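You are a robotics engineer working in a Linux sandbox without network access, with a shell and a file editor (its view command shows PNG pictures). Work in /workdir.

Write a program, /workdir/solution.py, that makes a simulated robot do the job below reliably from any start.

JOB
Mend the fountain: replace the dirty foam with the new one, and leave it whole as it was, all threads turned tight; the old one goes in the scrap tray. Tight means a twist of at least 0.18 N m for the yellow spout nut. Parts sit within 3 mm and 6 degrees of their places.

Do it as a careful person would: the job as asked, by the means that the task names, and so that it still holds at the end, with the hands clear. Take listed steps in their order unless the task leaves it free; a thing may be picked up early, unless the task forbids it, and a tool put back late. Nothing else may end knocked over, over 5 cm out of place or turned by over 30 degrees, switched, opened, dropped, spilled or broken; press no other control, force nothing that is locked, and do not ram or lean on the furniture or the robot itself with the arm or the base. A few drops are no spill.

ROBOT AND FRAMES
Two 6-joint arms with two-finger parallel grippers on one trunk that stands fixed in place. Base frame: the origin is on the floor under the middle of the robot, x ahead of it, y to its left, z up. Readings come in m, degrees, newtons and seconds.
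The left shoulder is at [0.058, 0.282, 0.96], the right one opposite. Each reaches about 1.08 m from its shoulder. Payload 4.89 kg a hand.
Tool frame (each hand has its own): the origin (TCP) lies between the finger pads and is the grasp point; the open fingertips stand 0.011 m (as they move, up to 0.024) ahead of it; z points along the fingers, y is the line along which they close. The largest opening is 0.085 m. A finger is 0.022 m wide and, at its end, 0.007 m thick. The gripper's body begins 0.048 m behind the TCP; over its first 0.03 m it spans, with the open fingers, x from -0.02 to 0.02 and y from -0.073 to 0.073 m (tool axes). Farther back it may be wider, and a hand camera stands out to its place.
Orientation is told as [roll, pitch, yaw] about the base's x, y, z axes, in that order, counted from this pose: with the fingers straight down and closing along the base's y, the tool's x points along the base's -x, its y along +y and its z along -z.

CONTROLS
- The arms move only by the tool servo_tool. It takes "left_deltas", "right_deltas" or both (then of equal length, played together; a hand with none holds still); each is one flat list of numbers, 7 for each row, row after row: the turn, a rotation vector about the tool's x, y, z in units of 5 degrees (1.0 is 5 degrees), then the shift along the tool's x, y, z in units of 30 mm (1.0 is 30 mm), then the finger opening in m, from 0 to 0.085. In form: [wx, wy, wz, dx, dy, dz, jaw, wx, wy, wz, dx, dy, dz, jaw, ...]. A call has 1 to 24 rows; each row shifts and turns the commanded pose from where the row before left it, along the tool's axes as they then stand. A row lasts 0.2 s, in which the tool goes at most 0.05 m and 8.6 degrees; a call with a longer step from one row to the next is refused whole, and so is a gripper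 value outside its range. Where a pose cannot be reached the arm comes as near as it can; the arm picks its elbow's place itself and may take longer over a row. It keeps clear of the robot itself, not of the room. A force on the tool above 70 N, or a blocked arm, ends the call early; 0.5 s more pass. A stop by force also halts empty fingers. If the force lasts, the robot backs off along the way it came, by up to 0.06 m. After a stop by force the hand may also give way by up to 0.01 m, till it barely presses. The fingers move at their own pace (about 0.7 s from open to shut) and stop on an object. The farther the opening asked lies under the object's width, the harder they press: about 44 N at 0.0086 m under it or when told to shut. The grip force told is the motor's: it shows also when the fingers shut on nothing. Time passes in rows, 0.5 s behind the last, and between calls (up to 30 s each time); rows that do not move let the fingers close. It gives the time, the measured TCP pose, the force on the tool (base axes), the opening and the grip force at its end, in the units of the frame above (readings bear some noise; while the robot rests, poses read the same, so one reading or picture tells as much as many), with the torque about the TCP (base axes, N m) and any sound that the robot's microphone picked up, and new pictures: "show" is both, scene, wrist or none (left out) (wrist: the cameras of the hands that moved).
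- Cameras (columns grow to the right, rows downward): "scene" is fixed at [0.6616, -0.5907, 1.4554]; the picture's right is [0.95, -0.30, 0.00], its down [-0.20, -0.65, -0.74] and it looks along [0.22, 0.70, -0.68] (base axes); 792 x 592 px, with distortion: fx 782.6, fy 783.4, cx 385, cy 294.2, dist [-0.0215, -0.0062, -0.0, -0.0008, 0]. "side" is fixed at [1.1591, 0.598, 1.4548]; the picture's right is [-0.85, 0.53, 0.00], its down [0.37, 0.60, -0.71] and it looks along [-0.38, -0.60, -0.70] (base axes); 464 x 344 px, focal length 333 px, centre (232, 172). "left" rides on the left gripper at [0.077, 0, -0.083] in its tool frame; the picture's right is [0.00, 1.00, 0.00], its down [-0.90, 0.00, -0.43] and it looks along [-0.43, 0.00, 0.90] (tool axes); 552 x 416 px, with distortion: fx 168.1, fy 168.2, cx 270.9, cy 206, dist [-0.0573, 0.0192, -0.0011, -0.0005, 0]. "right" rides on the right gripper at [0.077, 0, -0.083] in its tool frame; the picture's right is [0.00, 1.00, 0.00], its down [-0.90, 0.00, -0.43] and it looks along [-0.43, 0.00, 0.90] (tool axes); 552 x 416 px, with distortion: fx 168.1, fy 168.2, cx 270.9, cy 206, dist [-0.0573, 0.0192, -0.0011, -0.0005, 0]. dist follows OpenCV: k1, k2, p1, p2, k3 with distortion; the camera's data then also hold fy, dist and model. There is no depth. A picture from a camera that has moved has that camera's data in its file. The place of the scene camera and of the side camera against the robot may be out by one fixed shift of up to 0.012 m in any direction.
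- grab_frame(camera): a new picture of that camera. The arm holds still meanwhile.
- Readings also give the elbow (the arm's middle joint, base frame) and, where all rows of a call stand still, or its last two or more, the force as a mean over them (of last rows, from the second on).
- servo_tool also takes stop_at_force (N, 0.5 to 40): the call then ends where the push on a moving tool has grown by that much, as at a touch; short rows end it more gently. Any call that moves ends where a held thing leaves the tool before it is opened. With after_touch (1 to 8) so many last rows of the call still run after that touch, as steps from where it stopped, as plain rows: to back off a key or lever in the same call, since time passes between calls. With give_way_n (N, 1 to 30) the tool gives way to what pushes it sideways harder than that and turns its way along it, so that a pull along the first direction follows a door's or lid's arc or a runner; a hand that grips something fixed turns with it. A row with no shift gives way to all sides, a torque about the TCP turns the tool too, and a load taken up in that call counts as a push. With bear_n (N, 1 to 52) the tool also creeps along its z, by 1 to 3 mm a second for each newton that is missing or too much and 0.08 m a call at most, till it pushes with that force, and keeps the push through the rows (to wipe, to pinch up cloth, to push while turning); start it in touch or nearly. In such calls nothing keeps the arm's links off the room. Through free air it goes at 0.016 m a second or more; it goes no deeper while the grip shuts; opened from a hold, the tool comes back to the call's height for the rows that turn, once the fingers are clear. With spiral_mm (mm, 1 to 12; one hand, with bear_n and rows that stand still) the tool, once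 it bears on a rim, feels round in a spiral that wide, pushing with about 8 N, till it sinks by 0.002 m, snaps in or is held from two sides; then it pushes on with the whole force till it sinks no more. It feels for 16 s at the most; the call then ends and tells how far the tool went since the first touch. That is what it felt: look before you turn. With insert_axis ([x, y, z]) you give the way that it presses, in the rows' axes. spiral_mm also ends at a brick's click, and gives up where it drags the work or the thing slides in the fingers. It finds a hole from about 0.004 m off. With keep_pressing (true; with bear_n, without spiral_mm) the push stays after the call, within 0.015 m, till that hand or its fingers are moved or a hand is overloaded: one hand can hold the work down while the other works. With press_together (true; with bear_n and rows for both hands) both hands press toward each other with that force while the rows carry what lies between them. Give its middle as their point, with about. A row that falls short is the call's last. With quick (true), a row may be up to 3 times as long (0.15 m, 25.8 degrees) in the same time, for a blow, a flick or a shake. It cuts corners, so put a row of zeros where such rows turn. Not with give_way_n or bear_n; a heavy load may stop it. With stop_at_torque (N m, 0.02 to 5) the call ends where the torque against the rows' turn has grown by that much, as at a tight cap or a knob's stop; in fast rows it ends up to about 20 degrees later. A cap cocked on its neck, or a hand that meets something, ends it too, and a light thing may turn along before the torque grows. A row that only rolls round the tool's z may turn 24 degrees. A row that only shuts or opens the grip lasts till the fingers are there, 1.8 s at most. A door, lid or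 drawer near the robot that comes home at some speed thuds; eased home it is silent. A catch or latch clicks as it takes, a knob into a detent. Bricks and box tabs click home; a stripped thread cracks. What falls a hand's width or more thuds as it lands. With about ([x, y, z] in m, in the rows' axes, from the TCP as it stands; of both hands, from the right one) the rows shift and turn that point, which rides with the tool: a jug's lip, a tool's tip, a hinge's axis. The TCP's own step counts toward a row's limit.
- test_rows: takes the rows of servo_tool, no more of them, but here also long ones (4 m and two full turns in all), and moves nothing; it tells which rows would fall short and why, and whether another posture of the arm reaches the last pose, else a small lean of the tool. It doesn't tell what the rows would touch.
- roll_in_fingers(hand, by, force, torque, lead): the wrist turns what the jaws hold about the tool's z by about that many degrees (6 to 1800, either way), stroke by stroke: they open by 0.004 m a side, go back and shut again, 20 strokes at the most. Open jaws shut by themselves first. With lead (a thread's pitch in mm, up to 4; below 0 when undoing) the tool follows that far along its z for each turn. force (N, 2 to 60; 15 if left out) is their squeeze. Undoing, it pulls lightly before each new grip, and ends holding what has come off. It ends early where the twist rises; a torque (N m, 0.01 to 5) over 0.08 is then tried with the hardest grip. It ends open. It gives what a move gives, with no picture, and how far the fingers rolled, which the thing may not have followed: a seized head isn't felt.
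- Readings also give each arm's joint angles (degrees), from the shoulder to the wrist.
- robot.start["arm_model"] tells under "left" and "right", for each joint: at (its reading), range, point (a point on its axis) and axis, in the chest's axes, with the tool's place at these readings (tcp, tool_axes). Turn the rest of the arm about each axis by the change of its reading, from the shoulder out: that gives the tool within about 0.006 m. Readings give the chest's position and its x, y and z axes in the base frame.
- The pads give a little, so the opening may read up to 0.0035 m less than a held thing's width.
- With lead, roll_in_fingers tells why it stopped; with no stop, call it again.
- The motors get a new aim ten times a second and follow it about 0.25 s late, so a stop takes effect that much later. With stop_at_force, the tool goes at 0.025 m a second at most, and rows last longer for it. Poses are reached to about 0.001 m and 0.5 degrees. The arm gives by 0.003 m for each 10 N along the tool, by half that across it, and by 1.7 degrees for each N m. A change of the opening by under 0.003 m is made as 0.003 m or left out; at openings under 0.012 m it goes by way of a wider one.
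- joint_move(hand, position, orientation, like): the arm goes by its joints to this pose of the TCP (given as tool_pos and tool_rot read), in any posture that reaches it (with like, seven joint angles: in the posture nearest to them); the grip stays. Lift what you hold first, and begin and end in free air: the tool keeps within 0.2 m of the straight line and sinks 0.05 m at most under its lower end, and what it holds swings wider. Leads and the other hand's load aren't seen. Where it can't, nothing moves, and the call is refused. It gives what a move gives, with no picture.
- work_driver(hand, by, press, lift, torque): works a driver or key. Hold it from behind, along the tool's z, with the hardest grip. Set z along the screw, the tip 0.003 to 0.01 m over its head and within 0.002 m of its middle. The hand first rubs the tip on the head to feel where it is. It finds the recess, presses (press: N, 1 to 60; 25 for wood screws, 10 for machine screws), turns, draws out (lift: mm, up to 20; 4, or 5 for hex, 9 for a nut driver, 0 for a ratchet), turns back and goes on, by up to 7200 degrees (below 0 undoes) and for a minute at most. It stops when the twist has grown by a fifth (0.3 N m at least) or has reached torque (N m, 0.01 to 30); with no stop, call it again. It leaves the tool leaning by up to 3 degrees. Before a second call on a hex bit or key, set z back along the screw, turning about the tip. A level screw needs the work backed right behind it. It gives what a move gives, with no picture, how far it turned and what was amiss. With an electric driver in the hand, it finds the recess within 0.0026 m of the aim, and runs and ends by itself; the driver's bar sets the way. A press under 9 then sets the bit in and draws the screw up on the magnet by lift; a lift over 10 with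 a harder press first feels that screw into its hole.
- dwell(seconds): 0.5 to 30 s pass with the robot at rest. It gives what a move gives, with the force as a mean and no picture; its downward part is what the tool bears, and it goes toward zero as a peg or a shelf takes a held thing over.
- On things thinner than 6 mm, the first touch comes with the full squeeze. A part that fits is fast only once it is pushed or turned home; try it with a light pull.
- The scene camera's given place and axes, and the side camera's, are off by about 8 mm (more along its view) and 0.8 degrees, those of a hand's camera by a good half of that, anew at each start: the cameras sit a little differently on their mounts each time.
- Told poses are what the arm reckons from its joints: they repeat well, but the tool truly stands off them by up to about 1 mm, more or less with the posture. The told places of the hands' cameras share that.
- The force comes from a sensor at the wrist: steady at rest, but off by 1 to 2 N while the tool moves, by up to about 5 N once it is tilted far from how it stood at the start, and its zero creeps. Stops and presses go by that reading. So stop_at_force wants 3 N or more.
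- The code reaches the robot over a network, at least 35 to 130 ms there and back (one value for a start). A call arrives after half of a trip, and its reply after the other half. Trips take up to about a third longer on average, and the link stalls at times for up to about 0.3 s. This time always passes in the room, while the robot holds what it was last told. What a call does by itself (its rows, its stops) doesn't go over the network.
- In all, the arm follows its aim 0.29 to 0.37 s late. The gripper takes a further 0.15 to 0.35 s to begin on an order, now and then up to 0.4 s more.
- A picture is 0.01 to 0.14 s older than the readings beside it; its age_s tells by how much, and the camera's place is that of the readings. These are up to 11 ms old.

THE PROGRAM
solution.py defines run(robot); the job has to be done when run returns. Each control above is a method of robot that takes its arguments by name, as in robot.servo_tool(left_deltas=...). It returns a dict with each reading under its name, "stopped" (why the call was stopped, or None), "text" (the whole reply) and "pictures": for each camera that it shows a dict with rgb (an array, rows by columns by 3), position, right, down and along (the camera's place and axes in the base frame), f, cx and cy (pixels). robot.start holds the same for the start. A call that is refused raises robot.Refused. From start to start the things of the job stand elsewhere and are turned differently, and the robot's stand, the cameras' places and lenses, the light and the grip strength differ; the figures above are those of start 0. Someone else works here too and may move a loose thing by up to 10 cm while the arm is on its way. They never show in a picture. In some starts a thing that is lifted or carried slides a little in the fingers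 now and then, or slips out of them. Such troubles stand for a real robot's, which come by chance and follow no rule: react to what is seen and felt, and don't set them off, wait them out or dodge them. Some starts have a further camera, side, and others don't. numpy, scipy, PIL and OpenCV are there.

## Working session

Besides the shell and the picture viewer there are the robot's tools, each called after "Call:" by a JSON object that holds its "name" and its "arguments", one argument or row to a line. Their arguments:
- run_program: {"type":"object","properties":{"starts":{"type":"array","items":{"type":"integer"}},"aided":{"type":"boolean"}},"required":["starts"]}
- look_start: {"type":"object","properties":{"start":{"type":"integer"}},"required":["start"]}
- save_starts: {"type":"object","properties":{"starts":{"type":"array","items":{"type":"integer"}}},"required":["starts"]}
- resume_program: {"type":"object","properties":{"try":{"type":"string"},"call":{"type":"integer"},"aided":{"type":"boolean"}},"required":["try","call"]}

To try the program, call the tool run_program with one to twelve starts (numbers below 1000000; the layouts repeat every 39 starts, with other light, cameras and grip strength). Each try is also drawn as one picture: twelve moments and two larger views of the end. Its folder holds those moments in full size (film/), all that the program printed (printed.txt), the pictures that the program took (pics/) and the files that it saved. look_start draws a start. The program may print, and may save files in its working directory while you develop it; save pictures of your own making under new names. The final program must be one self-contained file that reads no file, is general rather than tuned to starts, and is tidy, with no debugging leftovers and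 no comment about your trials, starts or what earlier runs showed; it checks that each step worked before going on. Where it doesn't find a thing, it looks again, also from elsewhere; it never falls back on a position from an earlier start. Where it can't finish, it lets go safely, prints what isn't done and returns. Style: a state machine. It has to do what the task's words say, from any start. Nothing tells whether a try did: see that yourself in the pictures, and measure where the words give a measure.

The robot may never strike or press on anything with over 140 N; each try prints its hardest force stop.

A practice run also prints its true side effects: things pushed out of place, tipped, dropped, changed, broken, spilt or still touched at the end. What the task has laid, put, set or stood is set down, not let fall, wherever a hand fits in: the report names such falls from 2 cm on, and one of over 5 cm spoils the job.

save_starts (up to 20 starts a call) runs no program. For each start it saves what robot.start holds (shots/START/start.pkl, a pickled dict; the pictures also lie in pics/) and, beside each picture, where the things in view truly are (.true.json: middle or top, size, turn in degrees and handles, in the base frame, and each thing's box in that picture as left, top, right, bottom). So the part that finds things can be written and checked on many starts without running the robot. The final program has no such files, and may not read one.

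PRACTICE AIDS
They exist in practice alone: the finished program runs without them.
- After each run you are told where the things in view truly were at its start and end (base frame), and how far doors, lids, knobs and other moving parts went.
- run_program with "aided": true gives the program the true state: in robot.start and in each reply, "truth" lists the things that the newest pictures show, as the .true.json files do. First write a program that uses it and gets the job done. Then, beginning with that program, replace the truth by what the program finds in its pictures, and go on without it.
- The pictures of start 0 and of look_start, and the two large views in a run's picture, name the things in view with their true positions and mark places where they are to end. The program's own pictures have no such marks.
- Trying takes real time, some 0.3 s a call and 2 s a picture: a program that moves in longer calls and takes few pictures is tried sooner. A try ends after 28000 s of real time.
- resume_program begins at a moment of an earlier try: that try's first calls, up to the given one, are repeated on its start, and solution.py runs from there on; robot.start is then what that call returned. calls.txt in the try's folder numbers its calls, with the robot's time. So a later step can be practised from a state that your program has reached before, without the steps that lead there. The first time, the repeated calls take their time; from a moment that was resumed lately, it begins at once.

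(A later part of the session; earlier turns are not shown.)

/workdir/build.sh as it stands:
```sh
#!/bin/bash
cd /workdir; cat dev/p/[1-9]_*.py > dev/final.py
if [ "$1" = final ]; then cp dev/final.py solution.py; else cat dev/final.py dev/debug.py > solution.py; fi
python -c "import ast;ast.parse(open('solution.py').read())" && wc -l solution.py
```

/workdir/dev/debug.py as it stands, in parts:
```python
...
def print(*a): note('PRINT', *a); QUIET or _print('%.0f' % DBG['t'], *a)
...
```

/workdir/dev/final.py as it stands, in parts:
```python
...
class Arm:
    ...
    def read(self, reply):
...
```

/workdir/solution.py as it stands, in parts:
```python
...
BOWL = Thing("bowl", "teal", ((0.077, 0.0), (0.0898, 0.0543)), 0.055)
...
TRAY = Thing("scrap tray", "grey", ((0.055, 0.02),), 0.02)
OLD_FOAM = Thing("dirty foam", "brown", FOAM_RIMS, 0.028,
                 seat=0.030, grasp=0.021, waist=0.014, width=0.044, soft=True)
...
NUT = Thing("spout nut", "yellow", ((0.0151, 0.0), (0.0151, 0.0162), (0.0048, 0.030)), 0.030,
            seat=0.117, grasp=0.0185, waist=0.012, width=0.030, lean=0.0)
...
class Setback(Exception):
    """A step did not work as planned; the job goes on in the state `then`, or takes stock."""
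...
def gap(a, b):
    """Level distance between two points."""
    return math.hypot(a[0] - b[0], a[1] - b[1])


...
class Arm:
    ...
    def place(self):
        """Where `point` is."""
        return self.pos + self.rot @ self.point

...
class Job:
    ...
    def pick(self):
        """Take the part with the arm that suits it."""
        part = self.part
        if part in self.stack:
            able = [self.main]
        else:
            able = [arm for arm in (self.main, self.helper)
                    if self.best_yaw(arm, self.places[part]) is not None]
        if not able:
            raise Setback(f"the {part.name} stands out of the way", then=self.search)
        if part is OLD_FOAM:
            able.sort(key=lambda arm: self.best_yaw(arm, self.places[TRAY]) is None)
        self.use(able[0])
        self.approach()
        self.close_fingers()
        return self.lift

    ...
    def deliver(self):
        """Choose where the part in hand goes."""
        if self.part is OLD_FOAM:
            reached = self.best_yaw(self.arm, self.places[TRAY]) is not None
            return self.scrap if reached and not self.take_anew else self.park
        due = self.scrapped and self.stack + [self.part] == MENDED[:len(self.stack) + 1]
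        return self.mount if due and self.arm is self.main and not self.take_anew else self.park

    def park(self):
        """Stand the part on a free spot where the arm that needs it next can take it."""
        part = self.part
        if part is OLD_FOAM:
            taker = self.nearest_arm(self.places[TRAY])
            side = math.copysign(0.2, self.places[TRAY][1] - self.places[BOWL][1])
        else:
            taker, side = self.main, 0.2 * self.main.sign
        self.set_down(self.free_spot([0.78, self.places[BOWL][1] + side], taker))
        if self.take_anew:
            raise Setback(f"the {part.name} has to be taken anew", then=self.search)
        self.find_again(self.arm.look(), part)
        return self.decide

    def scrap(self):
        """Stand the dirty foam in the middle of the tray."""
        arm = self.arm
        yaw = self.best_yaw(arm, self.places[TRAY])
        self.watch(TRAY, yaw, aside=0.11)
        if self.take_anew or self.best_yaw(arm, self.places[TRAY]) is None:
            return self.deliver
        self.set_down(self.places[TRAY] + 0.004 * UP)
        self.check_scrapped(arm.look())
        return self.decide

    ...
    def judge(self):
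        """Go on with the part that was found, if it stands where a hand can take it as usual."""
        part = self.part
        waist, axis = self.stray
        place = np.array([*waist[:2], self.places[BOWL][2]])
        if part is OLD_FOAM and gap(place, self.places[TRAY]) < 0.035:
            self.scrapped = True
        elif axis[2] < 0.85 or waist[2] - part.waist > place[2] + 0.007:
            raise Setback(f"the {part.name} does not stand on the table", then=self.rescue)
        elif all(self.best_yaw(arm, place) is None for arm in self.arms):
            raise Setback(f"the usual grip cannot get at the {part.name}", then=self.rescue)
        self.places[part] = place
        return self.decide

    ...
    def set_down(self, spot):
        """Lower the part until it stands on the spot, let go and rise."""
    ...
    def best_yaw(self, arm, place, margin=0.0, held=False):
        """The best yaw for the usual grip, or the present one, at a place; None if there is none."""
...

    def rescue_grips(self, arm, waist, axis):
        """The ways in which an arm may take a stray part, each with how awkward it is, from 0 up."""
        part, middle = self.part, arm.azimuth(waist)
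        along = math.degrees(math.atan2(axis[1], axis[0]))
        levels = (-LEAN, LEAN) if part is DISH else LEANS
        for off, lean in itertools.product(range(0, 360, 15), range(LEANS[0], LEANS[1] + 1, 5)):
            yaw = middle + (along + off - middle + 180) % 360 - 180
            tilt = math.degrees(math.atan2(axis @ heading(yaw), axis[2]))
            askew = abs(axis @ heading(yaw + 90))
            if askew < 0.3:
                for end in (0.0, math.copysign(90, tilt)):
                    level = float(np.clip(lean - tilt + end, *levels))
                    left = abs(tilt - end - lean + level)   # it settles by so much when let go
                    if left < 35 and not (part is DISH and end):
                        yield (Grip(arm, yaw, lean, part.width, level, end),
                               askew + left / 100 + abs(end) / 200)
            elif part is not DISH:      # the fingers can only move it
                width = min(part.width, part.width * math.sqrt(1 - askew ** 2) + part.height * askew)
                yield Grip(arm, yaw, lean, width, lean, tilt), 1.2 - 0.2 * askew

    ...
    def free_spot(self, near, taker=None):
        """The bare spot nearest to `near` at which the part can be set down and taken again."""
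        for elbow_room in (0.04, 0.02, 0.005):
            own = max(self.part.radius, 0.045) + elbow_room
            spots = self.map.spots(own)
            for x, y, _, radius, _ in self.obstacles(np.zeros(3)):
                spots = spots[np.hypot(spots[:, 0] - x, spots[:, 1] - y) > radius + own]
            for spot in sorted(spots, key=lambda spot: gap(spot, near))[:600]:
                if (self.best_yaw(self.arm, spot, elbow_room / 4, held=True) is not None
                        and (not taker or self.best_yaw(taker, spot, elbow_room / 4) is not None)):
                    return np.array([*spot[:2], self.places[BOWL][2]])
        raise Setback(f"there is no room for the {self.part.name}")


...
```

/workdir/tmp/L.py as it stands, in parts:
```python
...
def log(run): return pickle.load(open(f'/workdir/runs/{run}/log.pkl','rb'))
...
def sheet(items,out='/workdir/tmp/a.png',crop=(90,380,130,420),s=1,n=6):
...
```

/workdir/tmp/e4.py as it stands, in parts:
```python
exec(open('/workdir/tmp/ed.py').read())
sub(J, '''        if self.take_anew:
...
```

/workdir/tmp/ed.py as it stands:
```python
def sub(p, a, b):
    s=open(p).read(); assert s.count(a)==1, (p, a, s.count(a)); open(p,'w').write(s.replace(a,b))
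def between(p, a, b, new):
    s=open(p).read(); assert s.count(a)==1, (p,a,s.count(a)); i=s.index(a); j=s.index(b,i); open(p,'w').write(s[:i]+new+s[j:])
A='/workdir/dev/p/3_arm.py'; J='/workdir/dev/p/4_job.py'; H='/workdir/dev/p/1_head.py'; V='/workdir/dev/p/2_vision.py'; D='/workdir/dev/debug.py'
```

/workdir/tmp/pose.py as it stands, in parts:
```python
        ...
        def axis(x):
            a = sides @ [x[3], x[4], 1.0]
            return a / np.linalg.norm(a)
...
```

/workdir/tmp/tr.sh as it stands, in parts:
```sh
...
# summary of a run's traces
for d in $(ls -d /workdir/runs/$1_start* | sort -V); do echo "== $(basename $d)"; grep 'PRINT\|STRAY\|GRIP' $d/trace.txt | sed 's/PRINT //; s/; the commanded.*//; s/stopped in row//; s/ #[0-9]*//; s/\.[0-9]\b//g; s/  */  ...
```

```bash
cd /workdir; for s in 0 3 5 7 9 11; do echo "== $s"; grep 'PRINT\|STRAY\|GRIP' runs/025_start$s/trace.txt | grep -v 'does not stand on\|taken anew' | sed "s/PRINT //; s/; the commanded.*//; s/stopped in row//; s/ #[0-9]*//; s/\.[0-9]\b//g; s/  */ /g; s/[][(),']//g; s/STRAY [a-z ]*/S /" | cut -c1-100 | head -42; done
```

```text
== 0
 132 DROP spout nut bowl -5 -31 92 11
 145 S 751 28 847 tilt 23 az 91 TRUE 752 27 849 11
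 145 GRIP left -89. 0. 30. 23. 0.
 207 S 785 256 753 tilt 4 az 54 TRUE 785 256 755 0
 230 DROP dish table 141 239 0 0
 245 S 898 299 756 tilt 4 az 116 TRUE 899 298 755 0
 269 DROP cartridge bowl -9 55 8 90
 283 S 748 114 773 tilt 88 az 103 TRUE 748 114 773 90
 283 GRIP left -77. -10. 51. 55. 0.
 352 S 713 327 751 tilt 10 az -6 TRUE 714 328 751 180
 382 DROP cage table 12 262 0 180
 395 S 770 320 760 tilt 176 az 173 TRUE 770 321 757 180
 410 S 769 319 760 tilt 170 az -158 TRUE 770 321 757 180
 410 GRIP left  -8. -35. 55. 46. -90.
 472 S 796 409 765 tilt 92 az -14 TRUE 797 410 767 90
 472 GRIP left 166. -30. 55. 55. 0.
 526 S 798 405 757 tilt 3 az -12 TRUE 798 405 757 0
 561 DROP dirty foam bowl -22 51 4 90
 573 S 735 109 764 tilt 89 az 134 TRUE 735 110 770 90
 573 GRIP left -46. -5. 44. 55. 0.
 595 rescue: something is in the way to the dirty foam
 614 S 734 110 766 tilt 87 az 130 TRUE 735 110 770 90
 614 GRIP left 130. 5. 44. 8. 90.
 633 rescue: something is in the way to the dirty foam
 646 S 734 110 765 tilt 87 az 131 TRUE 735 110 770 90
 646 GRIP left 116. 50. 44. -35. 0.
 664 rescue: something is in the way to the dirty foam
 676 S 733 110 766 tilt 86 az 126 TRUE 735 110 770 90
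 676 GRIP left -69. -15. 44. 55. 0.
 752 S 758 -136 752 tilt 5 az 175 TRUE 758 -136 754 0
== 3
 153 DROP spout nut table -113 -347 -11 126
 165 S 727 -376 752 tilt 129 az 176 TRUE 728 -377 754 126
 165 GRIP right  -4. -25. 30. 14. -90.
 222 S 726 -162 752 tilt 89 az 36 TRUE 726 -164 755 90
 222 GRIP right  36. 25. 30. -35. 0.
 289 S 731 -167 754 tilt 5 az -162 TRUE 732 -167 755 0
 312 DROP dish bowl -62 101 -27 48
 325 S 778 71 784 tilt 46 az 119 TRUE 779 72 785 48
 338 S 779 72 783 tilt 46 az 119 TRUE 779 72 785 48
 338 GRIP right -61. 0. 30. 32. 0.
 385 S 722 -346 756 tilt 3 az -144 TRUE 724 -346 755 0
 408 DROP cartridge bowl 11 -52 -3 90
 418 S 852 -82 774 tilt 88 az 102 TRUE 853 -82 773 90
 418 GRIP right 102. -10. 51. -8. 90.
 491 S 860 -420 764 tilt 90 az -164 TRUE 861 -420 765 90
 491 GRIP right -164. 55. 51. -35. 0.
 544 S 859 -418 751 tilt 2 az -41 TRUE 860 -419 751 0
 576 DROP cage bowl -49 -5 -3 111
 588 S 792 -33 777 tilt 69 az -162 TRUE 792 -34 779 111
 588 GRIP right  3. -10. 55. 55. 0.
 648 S 979 -404 759 tilt 175 az -158 TRUE 980 -404 757 180
 648 GRIP right  22. -35. 55. 50. -90.
 717 S 977 -396 765 tilt 91 az 19 TRUE 978 -397 767 90
 717 GRIP right -161. 10. 55. 11. -90.
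 788 S 980 -405 766 tilt 90 az -32 TRUE 981 -406 767 90
 788 GRIP right 148. 10. 55. 10. -90.
 863 S 964 -465 766 tilt 91 az 13 TRUE 965 -465 767 90
 863 GRIP right -167. 15. 55. 16. -90.
 936 S 979 -404 767 tilt 90 az -32 TRUE 980 -405 767 90
 936 GRIP right 148. 10. 55. 10. -90.
1001 SKIP cage
1027 DROP dirty foam bowl 14 -49 8 178
1040 S 855 -78 762 tilt 61 az 28 TRUE 855 -78 764 178
1040 GRIP right 103. -10. 44. -10. 25.
1111 S 710 91 753 tilt 2 az -112 TRUE 
== 5
 132 DROP spout nut table -29 209 -0 0
 144 S 857 444 754 tilt 4 az 27 TRUE 857 444 755 0
 163 DROP dish bowl 111 25 -19 53
 176 S None TRUE 998 260 787 53
 187 S None TRUE 998 260 787 53
 200 S None TRUE 998 260 787 53
 214 S None TRUE 998 260 787 53
 227 S None TRUE 998 260 787 53
 240 S None TRUE 998 260 787 53
 251 S None TRUE 998 260 787 53
 265 S None TRUE 998 260 787 53
 265 search: the dish is nowhere to be seen
 265 SKIP dish
 287 DROP cartridge bowl 18 -46 0 121
 300 S 905 189 775 tilt 59 az -78 TRUE 905 188 775 121
 300 GRIP left -78. 0. 51. -35. 0.
 369 S 748 436 751 tilt 7 az 69 TRUE 748 437 751 180
 398 DROP cage bowl 48 15 20 159
 411 S None TRUE 935 250 791 159
 424 S 935 249 791 tilt 160 az -23 TRUE 935 250 791 159
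 424 GRIP left -158. 5. 55. 55. -90.
 494 S 787 546 765 tilt 91 az -12 TRUE 787 547 767 90
 494 GRIP left 168. -30. 55. 55. 0.
 543 S 801 540 758 tilt 4 az 20 TRUE 801 540 757 0
 580 DROP dirty foam table -2 276 -0 0
 592 S 884 511 753 tilt 3 az -175 TRUE 884 511 754 0
== 7
 132 DROP spout nut table 162 157 -5 90
 145 S 1062 285 756 tilt 91 az 163 TRUE 1064 285 755 90
 159 S 1064 284 755 tilt 80 az 167 TRUE 1064 285 755 90
 159 GRIP left 167. 50. 30. -30. 0.
 210 S 787 330 753 tilt 4 az 5 TRUE 787 330 755 0
 231 DROP dish bowl -55 -35 -12 108
 245 S 848 94 802 tilt 69 az 33 TRUE 846 92 801 108
 245 GRIP left -132. -5. 30. 32. 0.
 268 rescue: something is in the way to the dish
 294 S 849 94 800 tilt 65 az 33 TRUE 846 92 799 112
 294 GRIP left  33. 0. 30. -32. 0.
 308 rescue: something is in the way to the dish
 324 S 848 93 800 tilt 65 az 34 TRUE 846 92 799 113
 324 GRIP left -161. 0. 30. 32. 0.
 347 rescue: something is in the way to the dish
 372 S 849 94 798 tilt 59 az 34 TRUE 847 93 797 118
 372 GRIP left  34. 0. 30. -32. 0.
 385 rescue: something is in the way to the dish
 400 S 849 94 798 tilt 59 az 34 TRUE 847 93 797 118
 400 GRIP left -161. 0. 30. 32. 0.
 424 rescue: something is in the way to the dish
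 448 S 849 94 798 tilt 59 az 34 TRUE 847 93 797 118
 448 GRIP left -131. -5. 30. 32. 0.
 471 rescue: something is in the way to the dish
 474 SKIP dish
 509 DROP cartridge table -19 209 -0 0
 520 S 882 338 752 tilt 24 az 124 TRUE 882 337 751 0
 536 pick: something is in the way to the cage
 561 pick: something is in the way to the cage
 585 pick: something is in the way to the cage
 610 pick: something is in the way to the cage
 635 pick: something is in the way to the cage
 660 pick: something is in the way to the cage
 682 pick: something is in the way to the cage
 686 SKIP cage
 696 pick: something is in the way to the cage
 699 SKIP cage
 709 pick: something is in the way to the cage
 712 SKIP cage
 723 pick: something is in the way to the cage
 726 SKIP cage
 735 pick: something is in the way to the cage
== 9
 135 DROP spout nut bowl -62 103 0 0
 150 S 833 211 756 tilt 2 az 4 TRUE 833 213 755 0
 173 DROP dish bowl 84 -120 0 0
 187 S 980 -10 755 tilt 2 az 157 TRUE 980 -11 755 0
 207 S 979 -11 755 tilt 3 az -163 TRUE 980 -11 755 0
 238 DROP cartridge bowl -52 -21 3 136
 251 S 842 87 775 tilt 21 az -119 TRUE 843 88 773 136
 251 GRIP left -149. 0. 51. -18. 0.
 283 rescue: the left arm stopped: 6 left hand: the held thing left the tool
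 307 S 843 86 780 tilt 61 az -13 TRUE 844 87 775 121
 307 GRIP left 17. -5. 51. -5. 57.
 360 S 788 308 751 tilt 13 az 8 TRUE 788 309 751 180
 389 DROP cage bowl 0 3 82 31
 400 S 896 113 856 tilt 32 az -104 TRUE 896 113 857 31
 400 GRIP right -104. 45. 55. 13. 0.
 463 S 785 -195 758 tilt 9 az 6 TRUE 786 -194 757 0
 494 DROP dirty foam bowl -20 49 -0 90
 508 S 874 159 766 tilt 79 az 120 TRUE 875 159 769 90
 508 GRIP left -60. -15. 44. 55. 0.
 591 S 786 -328 752 tilt 7 az 176 TRUE 785 -329 754 0
== 11
 135 DROP spout nut table -81 219 -0 0
 149 S 840 442 753 tilt 2 az 104 TRUE 840 441 755 0
 172 DROP dish bowl -19 -77 56 0
 186 S 901 143 813 tilt 3 az -84 TRUE 901 144 812 0
 186 GRIP left 111. 10. 30. 13. 0.
 233 S 771 344 756 tilt 1 az -112 TRUE 771 345 755 0
 256 DROP cartridge table 15 147 -8 90
 269 S 935 370 765 tilt 89 az 175 TRUE 936 369 765 90
 269 GRIP left -20. -35. 51. 54. 0.
 331 S 773 528 751 tilt 11 az 13 TRUE 774 528 751 180
 360 DROP cage table -20 283 -0 0
 374 S 901 504 757 tilt 3 az 77 TRUE 901 505 757 0
 390 S 900 505 757 tilt 2 az -26 TRUE 901 505 757 0
 427 DROP dirty foam table -87 405 -0 0
 440 S 834 627 753 tilt 2 az -100 TRUE 834 627 754 0
```

```bash
cd /workdir/tmp && python strays.py 025 dish 2>&1 | head -30; cat > q.py <<'EOF'
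exec(open('/workdir/tmp/L.py').read())
L=log('025_start5'); i=[k for k,e in enumerate(L) if e.get('stray') and e['stray']['part']=='dish']; print(i)
sheet(L[i[0]-2:i[1]+1],crop=(40,340,120,430),n=3,s=1.3)
EOF
python q.py
```

```text
025_start0 20 dish tilt 4 true 0 [-0.87  0.96  1.17] [0.83, 0.0, 0.0] 3.7s
025_start11 17 dish tilt 3 true 0 [ 0.3  -0.84  0.98] [0.66] 2.0s
025_start11 20 dish tilt 1 true 0 [ 0.35 -0.07  1.06] [0.8, 0.1] 2.9s
025_start3 23 dish tilt 46 true 48 [-0.23 -0.64 -0.99] [0.78] 2.9s
025_start3 29 dish tilt 3 true 0 [-1.17 -0.74  1.7 ] [0.78, 0.08] 3.7s
025_start5 17 dish None 53 [0.07]
025_start7 23 dish tilt 69 true 108 [2.65 2.24 0.99] [0.61] 3.0s
025_start9 20 dish tilt 3 true 0 [-0.83 -0.17  0.69] [0.48] 3.9s
[17, 20, 23, 26, 29, 32, 35, 38]
```

View /workdir/tmp/a.png

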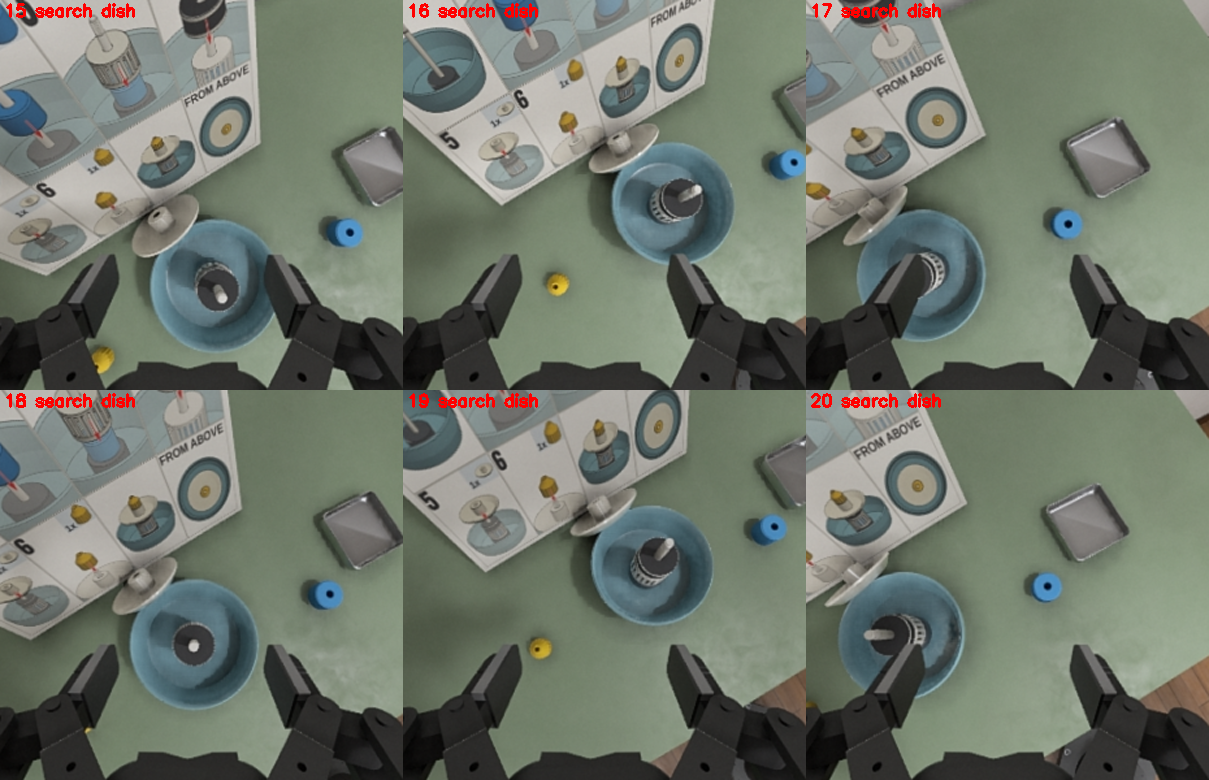

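```bash
cd /workdir && cat > tmp/e5.py <<'EOF'
exec(open('/workdir/tmp/ed.py').read())
sub(J, '''        self.set_down(self.free_spot([0.78, self.places[BOWL][1] + side], taker))
''', '''        ahead = 0.68 if self.tilt else 0.78     # a lying part may have to be taken from beyond
        self.set_down(self.free_spot([ahead, self.places[BOWL][1] + side], taker))
''')
sub(J, '''                if (self.best_yaw(self.arm, spot, elbow_room / 4, held=True) is not None
''', '''                if self.tilt and spot[0] > 0.82:
                    continue
                if (self.best_yaw(self.arm, spot, elbow_room / 4, held=True) is not None
''')
EOF
python - <<'EOF'
exec(open('/workdir/tmp/ed.py').read())
sub(J, '''            spots = self.map.spots(own)
''', '''            spots = self.map.spots(own)
            if self.tilt:   # the hand may have to come at a lying part from beyond it
                spots = spots[spots[:, 0] < 0.8]
''')
EOF
./build.sh && cat dev/exp3.py >> solution.py && echo "BUILD_UP = True" >> solution.py
```

```text
1398 solution.py
```

Call:
{"name": "run_program", "arguments": {
  "starts": [13,16,21,30],
  "aided": true
}}

```text
start 13: the program ran to its end; ended at 846 s after 495 calls; force stops 0; side effects: none; picture: runs/026_start13/film.png
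truly, at the start (base frame, m): dog fountain bowl middle [0.812, 0.238, 0.806], turned -34.0 degrees; new foam middle [0.701, -0.047, 0.754], turned 127.0 degrees; white strainer cage middle [0.812, 0.238, 0.787], turned -34.0 degrees; black carbon cartridge middle [0.812, 0.238, 0.816], turned -34.0 degrees; cream drinking dish middle [0.812, 0.238, 0.842], turned -34.0 degrees; yellow spout nut middle [0.812, 0.238, 0.872], turned -34.0 degrees; dirty foam middle [0.812, 0.238, 0.784], turned -34.0 degrees; scrap tray top [0.811, 0.008, 0.744], turned 8.0 degrees; scrap tray middle [0.811, 0.008, 0.75], turned 8.0 degrees
truly, at the end (base frame, m): dog fountain bowl middle [0.812, 0.238, 0.806], turned -34.0 degrees; new foam middle [0.812, 0.238, 0.784], turned 152.0 degrees; white strainer cage middle [0.812, 0.238, 0.787], turned -32.0 degrees; black carbon cartridge middle [0.812, 0.238, 0.816], turned -141.0 degrees; cream drinking dish middle [0.812, 0.238, 0.842], turned -32.0 degrees; yellow spout nut middle [0.812, 0.238, 0.872], turned -1.0 degrees; dirty foam middle [0.813, 0.008, 0.758], turned -45.0 degrees; scrap tray top [0.811, 0.008, 0.744], turned 8.0 degrees

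start 16: the program ran to its end; ended at 856 s after 477 calls; force stops 0; side effects: none; picture: runs/026_start16/film.png
truly, at the start (base frame, m): dog fountain bowl middle [0.802, 0.289, 0.806], turned -57.0 degrees; new foam middle [0.737, 0.023, 0.754], turned -54.0 degrees; white strainer cage middle [0.802, 0.289, 0.787], turned -57.0 degrees; black carbon cartridge middle [0.802, 0.289, 0.816], turned -57.0 degrees; cream drinking dish middle [0.802, 0.289, 0.842], turned -57.0 degrees; yellow spout nut middle [0.802, 0.289, 0.872], turned -57.0 degrees; dirty foam middle [0.802, 0.289, 0.784], turned -57.0 degrees; scrap tray top [0.915, -0.16, 0.744], turned -90.0 degrees
truly, at the end (base frame, m): dog fountain bowl middle [0.802, 0.289, 0.806], turned -57.0 degrees; new foam middle [0.802, 0.289, 0.784], turned -25.0 degrees; white strainer cage middle [0.802, 0.29, 0.787], turned -64.0 degrees; black carbon cartridge middle [0.877, 0.431, 0.751], turned 136.0 degrees; cream drinking dish middle [0.709, 0.664, 0.755], turned -31.0 degrees; yellow spout nut middle [0.785, 0.493, 0.755], turned 63.0 degrees; dirty foam middle [0.918, -0.158, 0.758], turned -92.0 degrees; scrap tray top [0.915, -0.16, 0.744], turned -90.0 degrees

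start 21: the program ran to its end; ended at 1143 s after 634 calls; force stops 0; side effects: none; picture: runs/026_start21/film.png
truly, at the start (base frame, m): dog fountain bowl middle [0.855, 0.071, 0.806], turned -151.0 degrees; new foam middle [0.676, -0.164, 0.754], turned -41.0 degrees; white strainer cage middle [0.855, 0.071, 0.787], turned -151.0 degrees; black carbon cartridge middle [0.855, 0.071, 0.816], turned -151.0 degrees; cream drinking dish middle [0.855, 0.071, 0.842], turned -151.0 degrees; yellow spout nut middle [0.855, 0.071, 0.872], turned -151.0 degrees; dirty foam middle [0.855, 0.071, 0.784], turned -151.0 degrees; scrap tray top [0.915, -0.21, 0.744], turned -90.0 degrees; scrap tray middle [0.915, -0.21, 0.75], turned -90.0 degrees
truly, at the end (base frame, m): dog fountain bowl middle [0.854, 0.071, 0.806], turned -151.0 degrees; new foam middle [0.854, 0.072, 0.784], turned -15.0 degrees; white strainer cage middle [0.854, 0.072, 0.787], turned -131.0 degrees; black carbon cartridge middle [0.855, 0.071, 0.816], turned -19.0 degrees; cream drinking dish middle [0.855, 0.071, 0.842], turned -143.0 degrees; yellow spout nut middle [0.854, 0.071, 0.872], turned -30.0 degrees; dirty foam middle [0.915, -0.211, 0.758], turned -171.0 degrees; scrap tray top [0.915, -0.21, 0.744], turned -90.0 degrees

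start 30: the program ran to its end; ended at 1061 s after 589 calls; force stops 0; side effects: none; picture: runs/026_start30/film.png
truly, at the start (base frame, m): dog fountain bowl middle [0.892, 0.181, 0.806], turned -124.0 degrees; new foam middle [0.676, 0.015, 0.754], turned 113.0 degrees; white strainer cage middle [0.892, 0.181, 0.787], turned -124.0 degrees; black carbon cartridge middle [0.892, 0.181, 0.816], turned -124.0 degrees; cream drinking dish middle [0.892, 0.181, 0.842], turned -124.0 degrees; yellow spout nut middle [0.892, 0.181, 0.872], turned -124.0 degrees; dirty foam middle [0.892, 0.181, 0.784], turned -124.0 degrees; scrap tray top [0.811, -0.103, 0.744], turned 88.0 degrees; scrap tray middle [0.811, -0.103, 0.75], turned 88.0 degrees
truly, at the end (base frame, m): dog fountain bowl middle [0.892, 0.181, 0.806], turned -124.0 degrees; new foam middle [0.892, 0.181, 0.784], turned -32.0 degrees; white strainer cage middle [0.892, 0.181, 0.787], turned 131.0 degrees; black carbon cartridge middle [0.892, 0.181, 0.816], turned -129.0 degrees; cream drinking dish middle [0.893, 0.181, 0.842], turned -123.0 degrees; yellow spout nut middle [0.892, 0.181, 0.872], turned -39.0 degrees; dirty foam middle [0.809, -0.101, 0.758], turned -142.0 degrees; scrap tray top [0.811, -0.103, 0.744], turned 88.0 degrees
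```

```bash
cd /workdir; for s in 13 16 21 30; do echo "== $s"; grep 'PRINT\|STRAY\|GRIP' runs/026_start$s/trace.txt | grep -v 'does not stand on\|taken anew' | sed "s/PRINT //; s/; the commanded.*//; s/stopped in row//; s/ #[0-9]*//; s/\.[0-9]\b//g; s/  */ /g; s/[][(),']//g; s/STRAY [a-z ]*/S /" | cut -c1-100 | head -34; done
```

```text
== 13
 279 pick: the new foam has been moved
 307 mount: the left arm falls short
 331 S 963 346 753 tilt 3 az 141 TRUE 962 347 754 0
 385 mount: the left arm falls short
 423 DROP cartridge table 102 197 -12 90
 436 S 916 434 764 tilt 89 az -4 TRUE 915 435 765 90
 452 S 916 433 763 tilt 90 az 175 TRUE 915 435 765 90
 452 GRIP left  -5. -35. 51. 55. 0.
 513 S 888 435 751 tilt 11 az 47 TRUE 888 436 751 180
 571 mount: the left arm falls short
 606 DROP spout nut table -122 237 -7 90
 618 S 690 477 751 tilt 84 az 112 TRUE 690 476 755 90
 630 S 691 476 754 tilt 91 az 110 TRUE 690 476 755 90
 630 GRIP left 110. 55. 30. -35. 0.
 681 S 785 434 754 tilt 4 az 133 TRUE 785 434 755 0
 845 The fountain is whole and tight and the dirty foam is in the tray.
== 16
 346 mount: the left arm falls short
 370 S 991 525 752 tilt 5 az -159 TRUE 990 524 754 0
 389 lift: the left arm stopped: 8 left hand: the held thing left the tool
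 403 S 1003 524 752 tilt 4 az -161 TRUE 1002 523 754 0
 463 DROP cage table 27 280 -0 0
 473 S 829 573 759 tilt 9 az -7 TRUE 830 571 757 0
 488 S 830 572 758 tilt 3 az 5 TRUE 830 571 757 0
 552 DROP cartridge bowl -51 -29 7 128
 563 S 749 261 775 tilt 18 az -152 TRUE 751 261 774 128
 563 GRIP left 28. -5. 51. 13. 0.
 617 S 863 454 763 tilt 89 az -18 TRUE 862 454 765 90
 617 GRIP left 162. -15. 51. 55. 0.
 673 S 888 495 751 tilt 10 az 43 TRUE 888 494 751 0
 714 S 875 450 751 tilt 13 az 48 TRUE 875 449 751 0
 759 S 874 450 750 tilt 37 az 160 TRUE 874 449 751 0
 759 GRIP left 160. 10. 51. -27. 0.
 826 S 879 453 751 tilt 9 az 22 TRUE 879 453 751 0
 846 lift: the left arm stopped: 6 left hand: the held thing left the tool
 849 Not done: the cartridge is not in place; the dish is not in place; the spout nut is not in plac
== 21
 338 DROP new foam table 71 148 -0 0
 352 S 927 218 751 tilt 3 az 155 TRUE 927 219 754 0
 415 DROP cage table 122 236 -11 90
 427 S 981 305 762 tilt 161 az -29 TRUE 978 307 767 90
 443 S 979 306 765 tilt 89 az 172 TRUE 978 307 767 90
 443 GRIP left  -8. -35. 55. 54. 0.
 508 S 874 316 759 tilt 177 az 174 TRUE 
 508 GRIP left  -6. -35. 55. 52. -90.
 567 S 782 520 764 tilt 91 az -7 TRUE 782 521 767 90
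 567 GRIP left 173. -30. 55. 55. 0.
 620 S 875 316 758 tilt 3 az -4 TRUE 875 316 757 0
 681 DROP cartridge bowl -42 -25 1 62
 694 S 813 46 774 tilt 59 az -141 TRUE 813 46 775 62
 694 GRIP left  39. -15. 51. 44. 0.
 745 S 711 194 752 tilt 30 az 134 TRUE 711 195 751 0
 804 DROP dish table 19 239 -0 0
 816 S 877 310 757 tilt 5 az -23 TRUE 875 311 755 0
 865 DROP spout nut table -77 268 -5 90
 880 S 777 340 751 tilt 86 az -39 TRUE 777 340 755 90
 893 S 777 339 753 tilt 91 az -43 TRUE 777 340 755 90
 893 GRIP left 137. -35. 30. 55. 0.
 946 S 782 271 752 tilt 3 az 122 TRUE 783 271 755 0
1143 The fountain is whole and tight and the dirty foam is in the tray.
== 30
 299 DROP new foam table 37 175 -7 90
 310 S 930 356 759 tilt 89 az -23 TRUE 930 356 761 90
 310 GRIP left 157. 10. 44. 9. -90.
 356 S 712 177 756 tilt 87 az -35 TRUE 711 179 761 90
 356 GRIP left 145. -25. 44. 55. 0.
 406 S 870 542 752 tilt 4 az 176 TRUE 870 542 754 180
 463 DROP cage table 163 157 -0 180
 474 S 1056 337 758 tilt 176 az 160 TRUE 1056 338 757 180
 490 S 1056 337 758 tilt 179 az -153 TRUE 1056 338 757 180
 490 GRIP left  12. -35. 55. 54. -90.
 559 S 715 305 766 tilt 91 az -22 TRUE 716 305 767 90
 559 GRIP left 158. -25. 55. 55. 0.
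 610 S 710 299 757 tilt 3 az -8 TRUE 711 299 757 0
 667 DROP cartridge table -6 241 -0 0
 679 S 886 421 750 tilt 5 az -13 TRUE 886 422 751 0
 739 DROP dish table -7 235 -0 0
 754 S 886 417 756 tilt 2 az 32 TRUE 885 416 755 0
 808 DROP spout nut table 74 142 -5 90
 822 S 964 323 755 tilt 89 az 136 TRUE 966 323 755 90
 836 S 965 323 754 tilt 95 az 135 TRUE 966 323 755 90
 836 GRIP left 135. 55. 30. -35. 0.
 887 S 785 375 753 tilt 5 az 65 TRUE 785 375 755 0
1061 The fountain is whole and tight and the dirty foam is in the tray.
```

```bash
cd /workdir && awk '$1>672' runs/026_start16/trace.txt | grep -v '  \. .*w 0.0[78]' | cut -c1-140 | sed 's/  */ /g; s/ #[0-9]*//' | head -48; cd tmp; cat > q.py <<'EOF'
exec(open('/workdir/tmp/L.py').read())
L=log('026_start16'); sheet([e for e in L if e['load']=='cartridge' and e['t']>670],crop=(120,360,150,390),n=6,s=1.1)
EOF
python q.py
```

```text
 673.0 look 77
 673.0 locate bowl [801.6, 289.8, 740.3] err [-0.4, 0.8, 0.3] tilt 0
 673.0 locate scrap tray None 
 673.0 locate cartridge None 
 673.0 STRAY cartridge ([888.3, 495.0, 751.5], 'tilt 10', 'az 43') TRUE ([888.0, 494.0, 751.0], 0)
 673.0 STATE judge cartridge left
 673.0 STATE pick cartridge left
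 681.9 look 78
 681.9 locate cartridge [888.8, 495.1, 740.3] err [0.8, 1.1, 0.3] tilt 0
 683.8 look 79
 683.8 locate cartridge [888.0, 495.0, 740.3] err [-0.0, 1.0, 0.3] tilt 0
 689.1 . l at [888.2, 495.3, 740.4] yaw 169.4 F [-0.5, 0.6, 0.1] Tz -0.02 w 0.0521 32.0 
 689.1 STATE lift cartridge left
 691.7 . l at [888.1, 495.1, 894.1] yaw 169.4 F [-0.4, -0.1, -1.2] Tz 0.01 w 0.0521 32.0 
 691.7 look 80
 691.7 measure cartridge moved [-0.1, -0.1, -9.1] match 1.00
 691.7 hold cartridge slide [-5.0, 0.1, 7.7] err [-0.1, 1.0, -0.0] tilt 1
 691.7 STATE park cartridge left
 693.0 . l at [888.0, 495.0, 894.3] yaw 169.4 F [-0.4, 0.2, -0.9] Tz 0.02 w 0.0521 32.4 
 694.3 . l at [874.7, 450.2, 894.3] yaw 166.6 F [-0.3, 0.7, -0.5] Tz -0.02 w 0.0521 32.6 
 695.9 . l at [875.1, 450.2, 810.2] yaw 166.7 F [-0.4, 0.3, -0.3] Tz 0.02 w 0.0521 32.3 
 699.2 . l at [875.4, 450.3, 746.4] yaw 166.7 F [-0.4, 0.8, -0.3] Tz -0.02 w 0.0521 32.2 
 701.2 . l at [875.1, 450.3, 740.0] yaw 166.7 F [-0.5, 0.7, 0.9] Tz 0.0 w 0.0521 32.2 stopped in row 6 (left hand): the force on the 
 702.7 . l at [875.1, 450.2, 740.0] yaw 166.7 F [-0.8, 0.9, 0.4] Tz -0.02 w 0.0668 0.1 
 705.3 . l at [875.1, 450.3, 894.2] yaw 166.7 F [0.0, 0.8, -0.5] Tz -0.04 w 0.0668 0.1 
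 705.3 PRINT park: the cartridge has to be taken anew
 705.3 STATE search cartridge left
 706.4 . l at [875.2, 450.5, 919.4] yaw 166.7 F [-0.4, 0.6, -0.9] Tz -0.02 w 0.0668 0.0 
 707.5 look 81
 710.7 look 82
 714.5 look 83
 714.5 locate bowl [801.8, 289.9, 740.3] err [-0.2, 0.9, 0.3] tilt 0
 714.5 locate scrap tray None 
 714.5 locate cartridge None 
 714.5 STRAY cartridge ([875.7, 450.0, 751.0], 'tilt 13', 'az 48') TRUE ([875.0, 449.0, 751.0], 0)
 714.5 STATE judge cartridge left
 714.5 STATE pick cartridge left
 722.4 look 84
 722.4 locate cartridge [876.0, 450.4, 740.3] err [1.0, 1.4, 0.3] tilt 0
 724.3 look 85
 724.3 locate cartridge [875.3, 449.9, 740.3] err [0.3, 0.9, 0.3] tilt 0
 731.1 . l at [874.8, 450.4, 740.6] yaw 166.3 F [-0.2, 0.4, 0.0] Tz 0.0 w 0.0521 33.7 
 731.1 STATE lift cartridge left
 733.7 . l at [874.9, 450.1, 894.1] yaw 166.3 F [-0.4, 0.5, -0.8] Tz -0.01 w 0.0517 32.4 
 733.7 look 86
 733.7 measure cartridge moved [0.5, -0.2, -12.1] match 1.00
 733.7 hold cartridge slide [-5.9, 0.1, 10.6] err [0.4, 0.9, 0.0] tilt 1
 733.7 STATE park cartridge left
```

View /workdir/tmp/a.png

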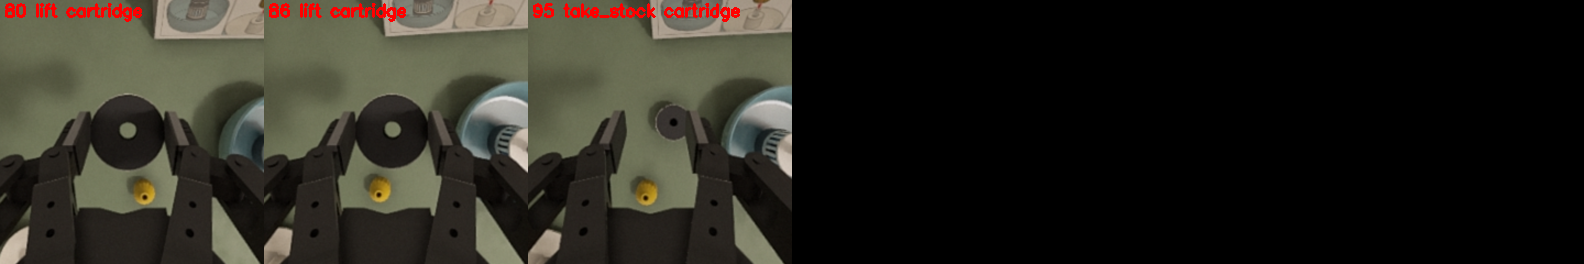

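```bash
cd /workdir && python - <<'EOF'
exec(open('/workdir/tmp/ed.py').read())
sub(J, '''        if part is OLD_FOAM and gap(place, self.places[TRAY]) < 0.035:
            self.scrapped = True
        elif axis[2] < 0.85 or waist[2] - part.waist > place[2] + 0.007:
''', '''        upright = axis[2] > (0.85 if part is NUT else 0.65)     # the others are raised by any tilt
        if part is OLD_FOAM and gap(place, self.places[TRAY]) < 0.035:
            self.scrapped = True
        elif not upright or waist[2] - part.waist > place[2] + 0.007:
''')
sub(J, '''            reached = self.best_yaw(self.arm, self.places[TRAY]) is not None
            return self.scrap if reached and not self.take_anew else self.park
''', '''            able = self.able_arms(self.places[TRAY])
            if not able:
                raise Setback("no hand can get at the tray", then=self.give_up)
            return self.scrap if self.arm in able and not self.take_anew else self.park
''')
sub(J, '''        if part in self.stack:
            able = [self.main]
        else:
            able = [arm for arm in (self.main, self.helper)
                    if self.best_yaw(arm, self.places[part]) is not None]
        if not able:
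''', '''        able = [self.main] if part in self.stack else self.able_arms(self.places[part])
        if not able:
''')
sub(J, "            able.sort(key=lambda arm: self.best_yaw(arm, self.places[TRAY]) is None)\n",
       "            able.sort(key=lambda arm: arm not in self.able_arms(self.places[TRAY]))\n")
sub(J, "        elif all(self.best_yaw(arm, place) is None for arm in self.arms):", "        elif not self.able_arms(place):")
sub(J, "        if self.take_anew or self.best_yaw(arm, self.places[TRAY]) is None:", "        if self.take_anew or arm not in self.able_arms(self.places[TRAY]):")
sub(J, '''    def rescue_grips(self''', '''    def able_arms(self, place):
        """The arms that can bring the usual grip to a place, the main one first."""
        return [arm for arm in (self.main, self.helper) if self.best_yaw(arm, place) is not None]

    def rescue_grips(self''')
EOF
./build.sh final && awk 'length>100{print FILENAME": "FNR": "length}' solution.py; python -m pyflakes solution.py 2>&1 | head; python - <<'EOF'
import re,ast,collections
s=open('/workdir/solution.py').read(); t=ast.parse(s)
names=set()
for n in ast.walk(t):
    if isinstance(n,(ast.FunctionDef,ast.ClassDef)): names.add(n.name)
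    if isinstance(n,ast.Name) and isinstance(n.ctx,ast.Store): names.add(n.id)
    if isinstance(n,ast.Attribute) and isinstance(n.ctx,ast.Store): names.add(n.attr)
    if isinstance(n,ast.arg): names.add(n.arg)
print([n for n in names if len(re.findall(r'\b'+n+r'\b',s))<2])
EOF
awk 'length>100' solution.py
```

```text
1324 solution.py
solution.py: 200: 103
solution.py: 260: 103
solution.py: 306: 102
solution.py: 326: 102
solution.py: 382: 102
solution.py: 383: 102
solution.py: 431: 103
solution.py: 754: 105
solution.py: 1234: 104
solution.py: 1252: 101
solution.py: 1269: 101
solution.py: 1285: 101
python3.13: No module named pyflakes
[]
        v = lens["cy"] + lens.get("fy", lens["f"]) * (y * gain + 2 * p2 * x * y + p1 * (r + 2 * y * y))
                               for (view, points, _), (index, edge, found, _) in zip(model(x), edges)])
        return (contrast - 0.15 * (2 - seen_in - seen_out)) * (mean(ground, outside) > 0.3 * seen_out)
                sized = abs(free[2] - around[2]) < 0.06 * np.linalg.norm(view.eye - free) + view.doubt
    pose, match = fit(lambda pose: [(view, posed(part, pose), part.colour) for view in views], best.x,
                      [0.01] * 3 + [0.01 if part is NUT else 0.3] * 2 + [0.001], reaches=(5, 3, 3, 2))
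            bare |= np.hypot(*np.moveaxis(TABLE_GRID - place, -1, 0)[:2]) < 1.45 * thing.radius + 0.015
        _, mount, match = fit_fountain(self.far_views[self.helper], place, self.helper.mount, [1e-4] * 3)
                tubes.append((*at[:2], -1, thing.radius * (1.35 if thing is TRAY else 1), thing.height))
        """The best yaw for the usual grip, or the present one, at a place; None if there is none."""
        """The ways in which an arm may take a stray part, each with how awkward it is, from 0 up."""
                width = min(part.width, part.width * math.sqrt(1 - askew ** 2) + part.height * askew)
```

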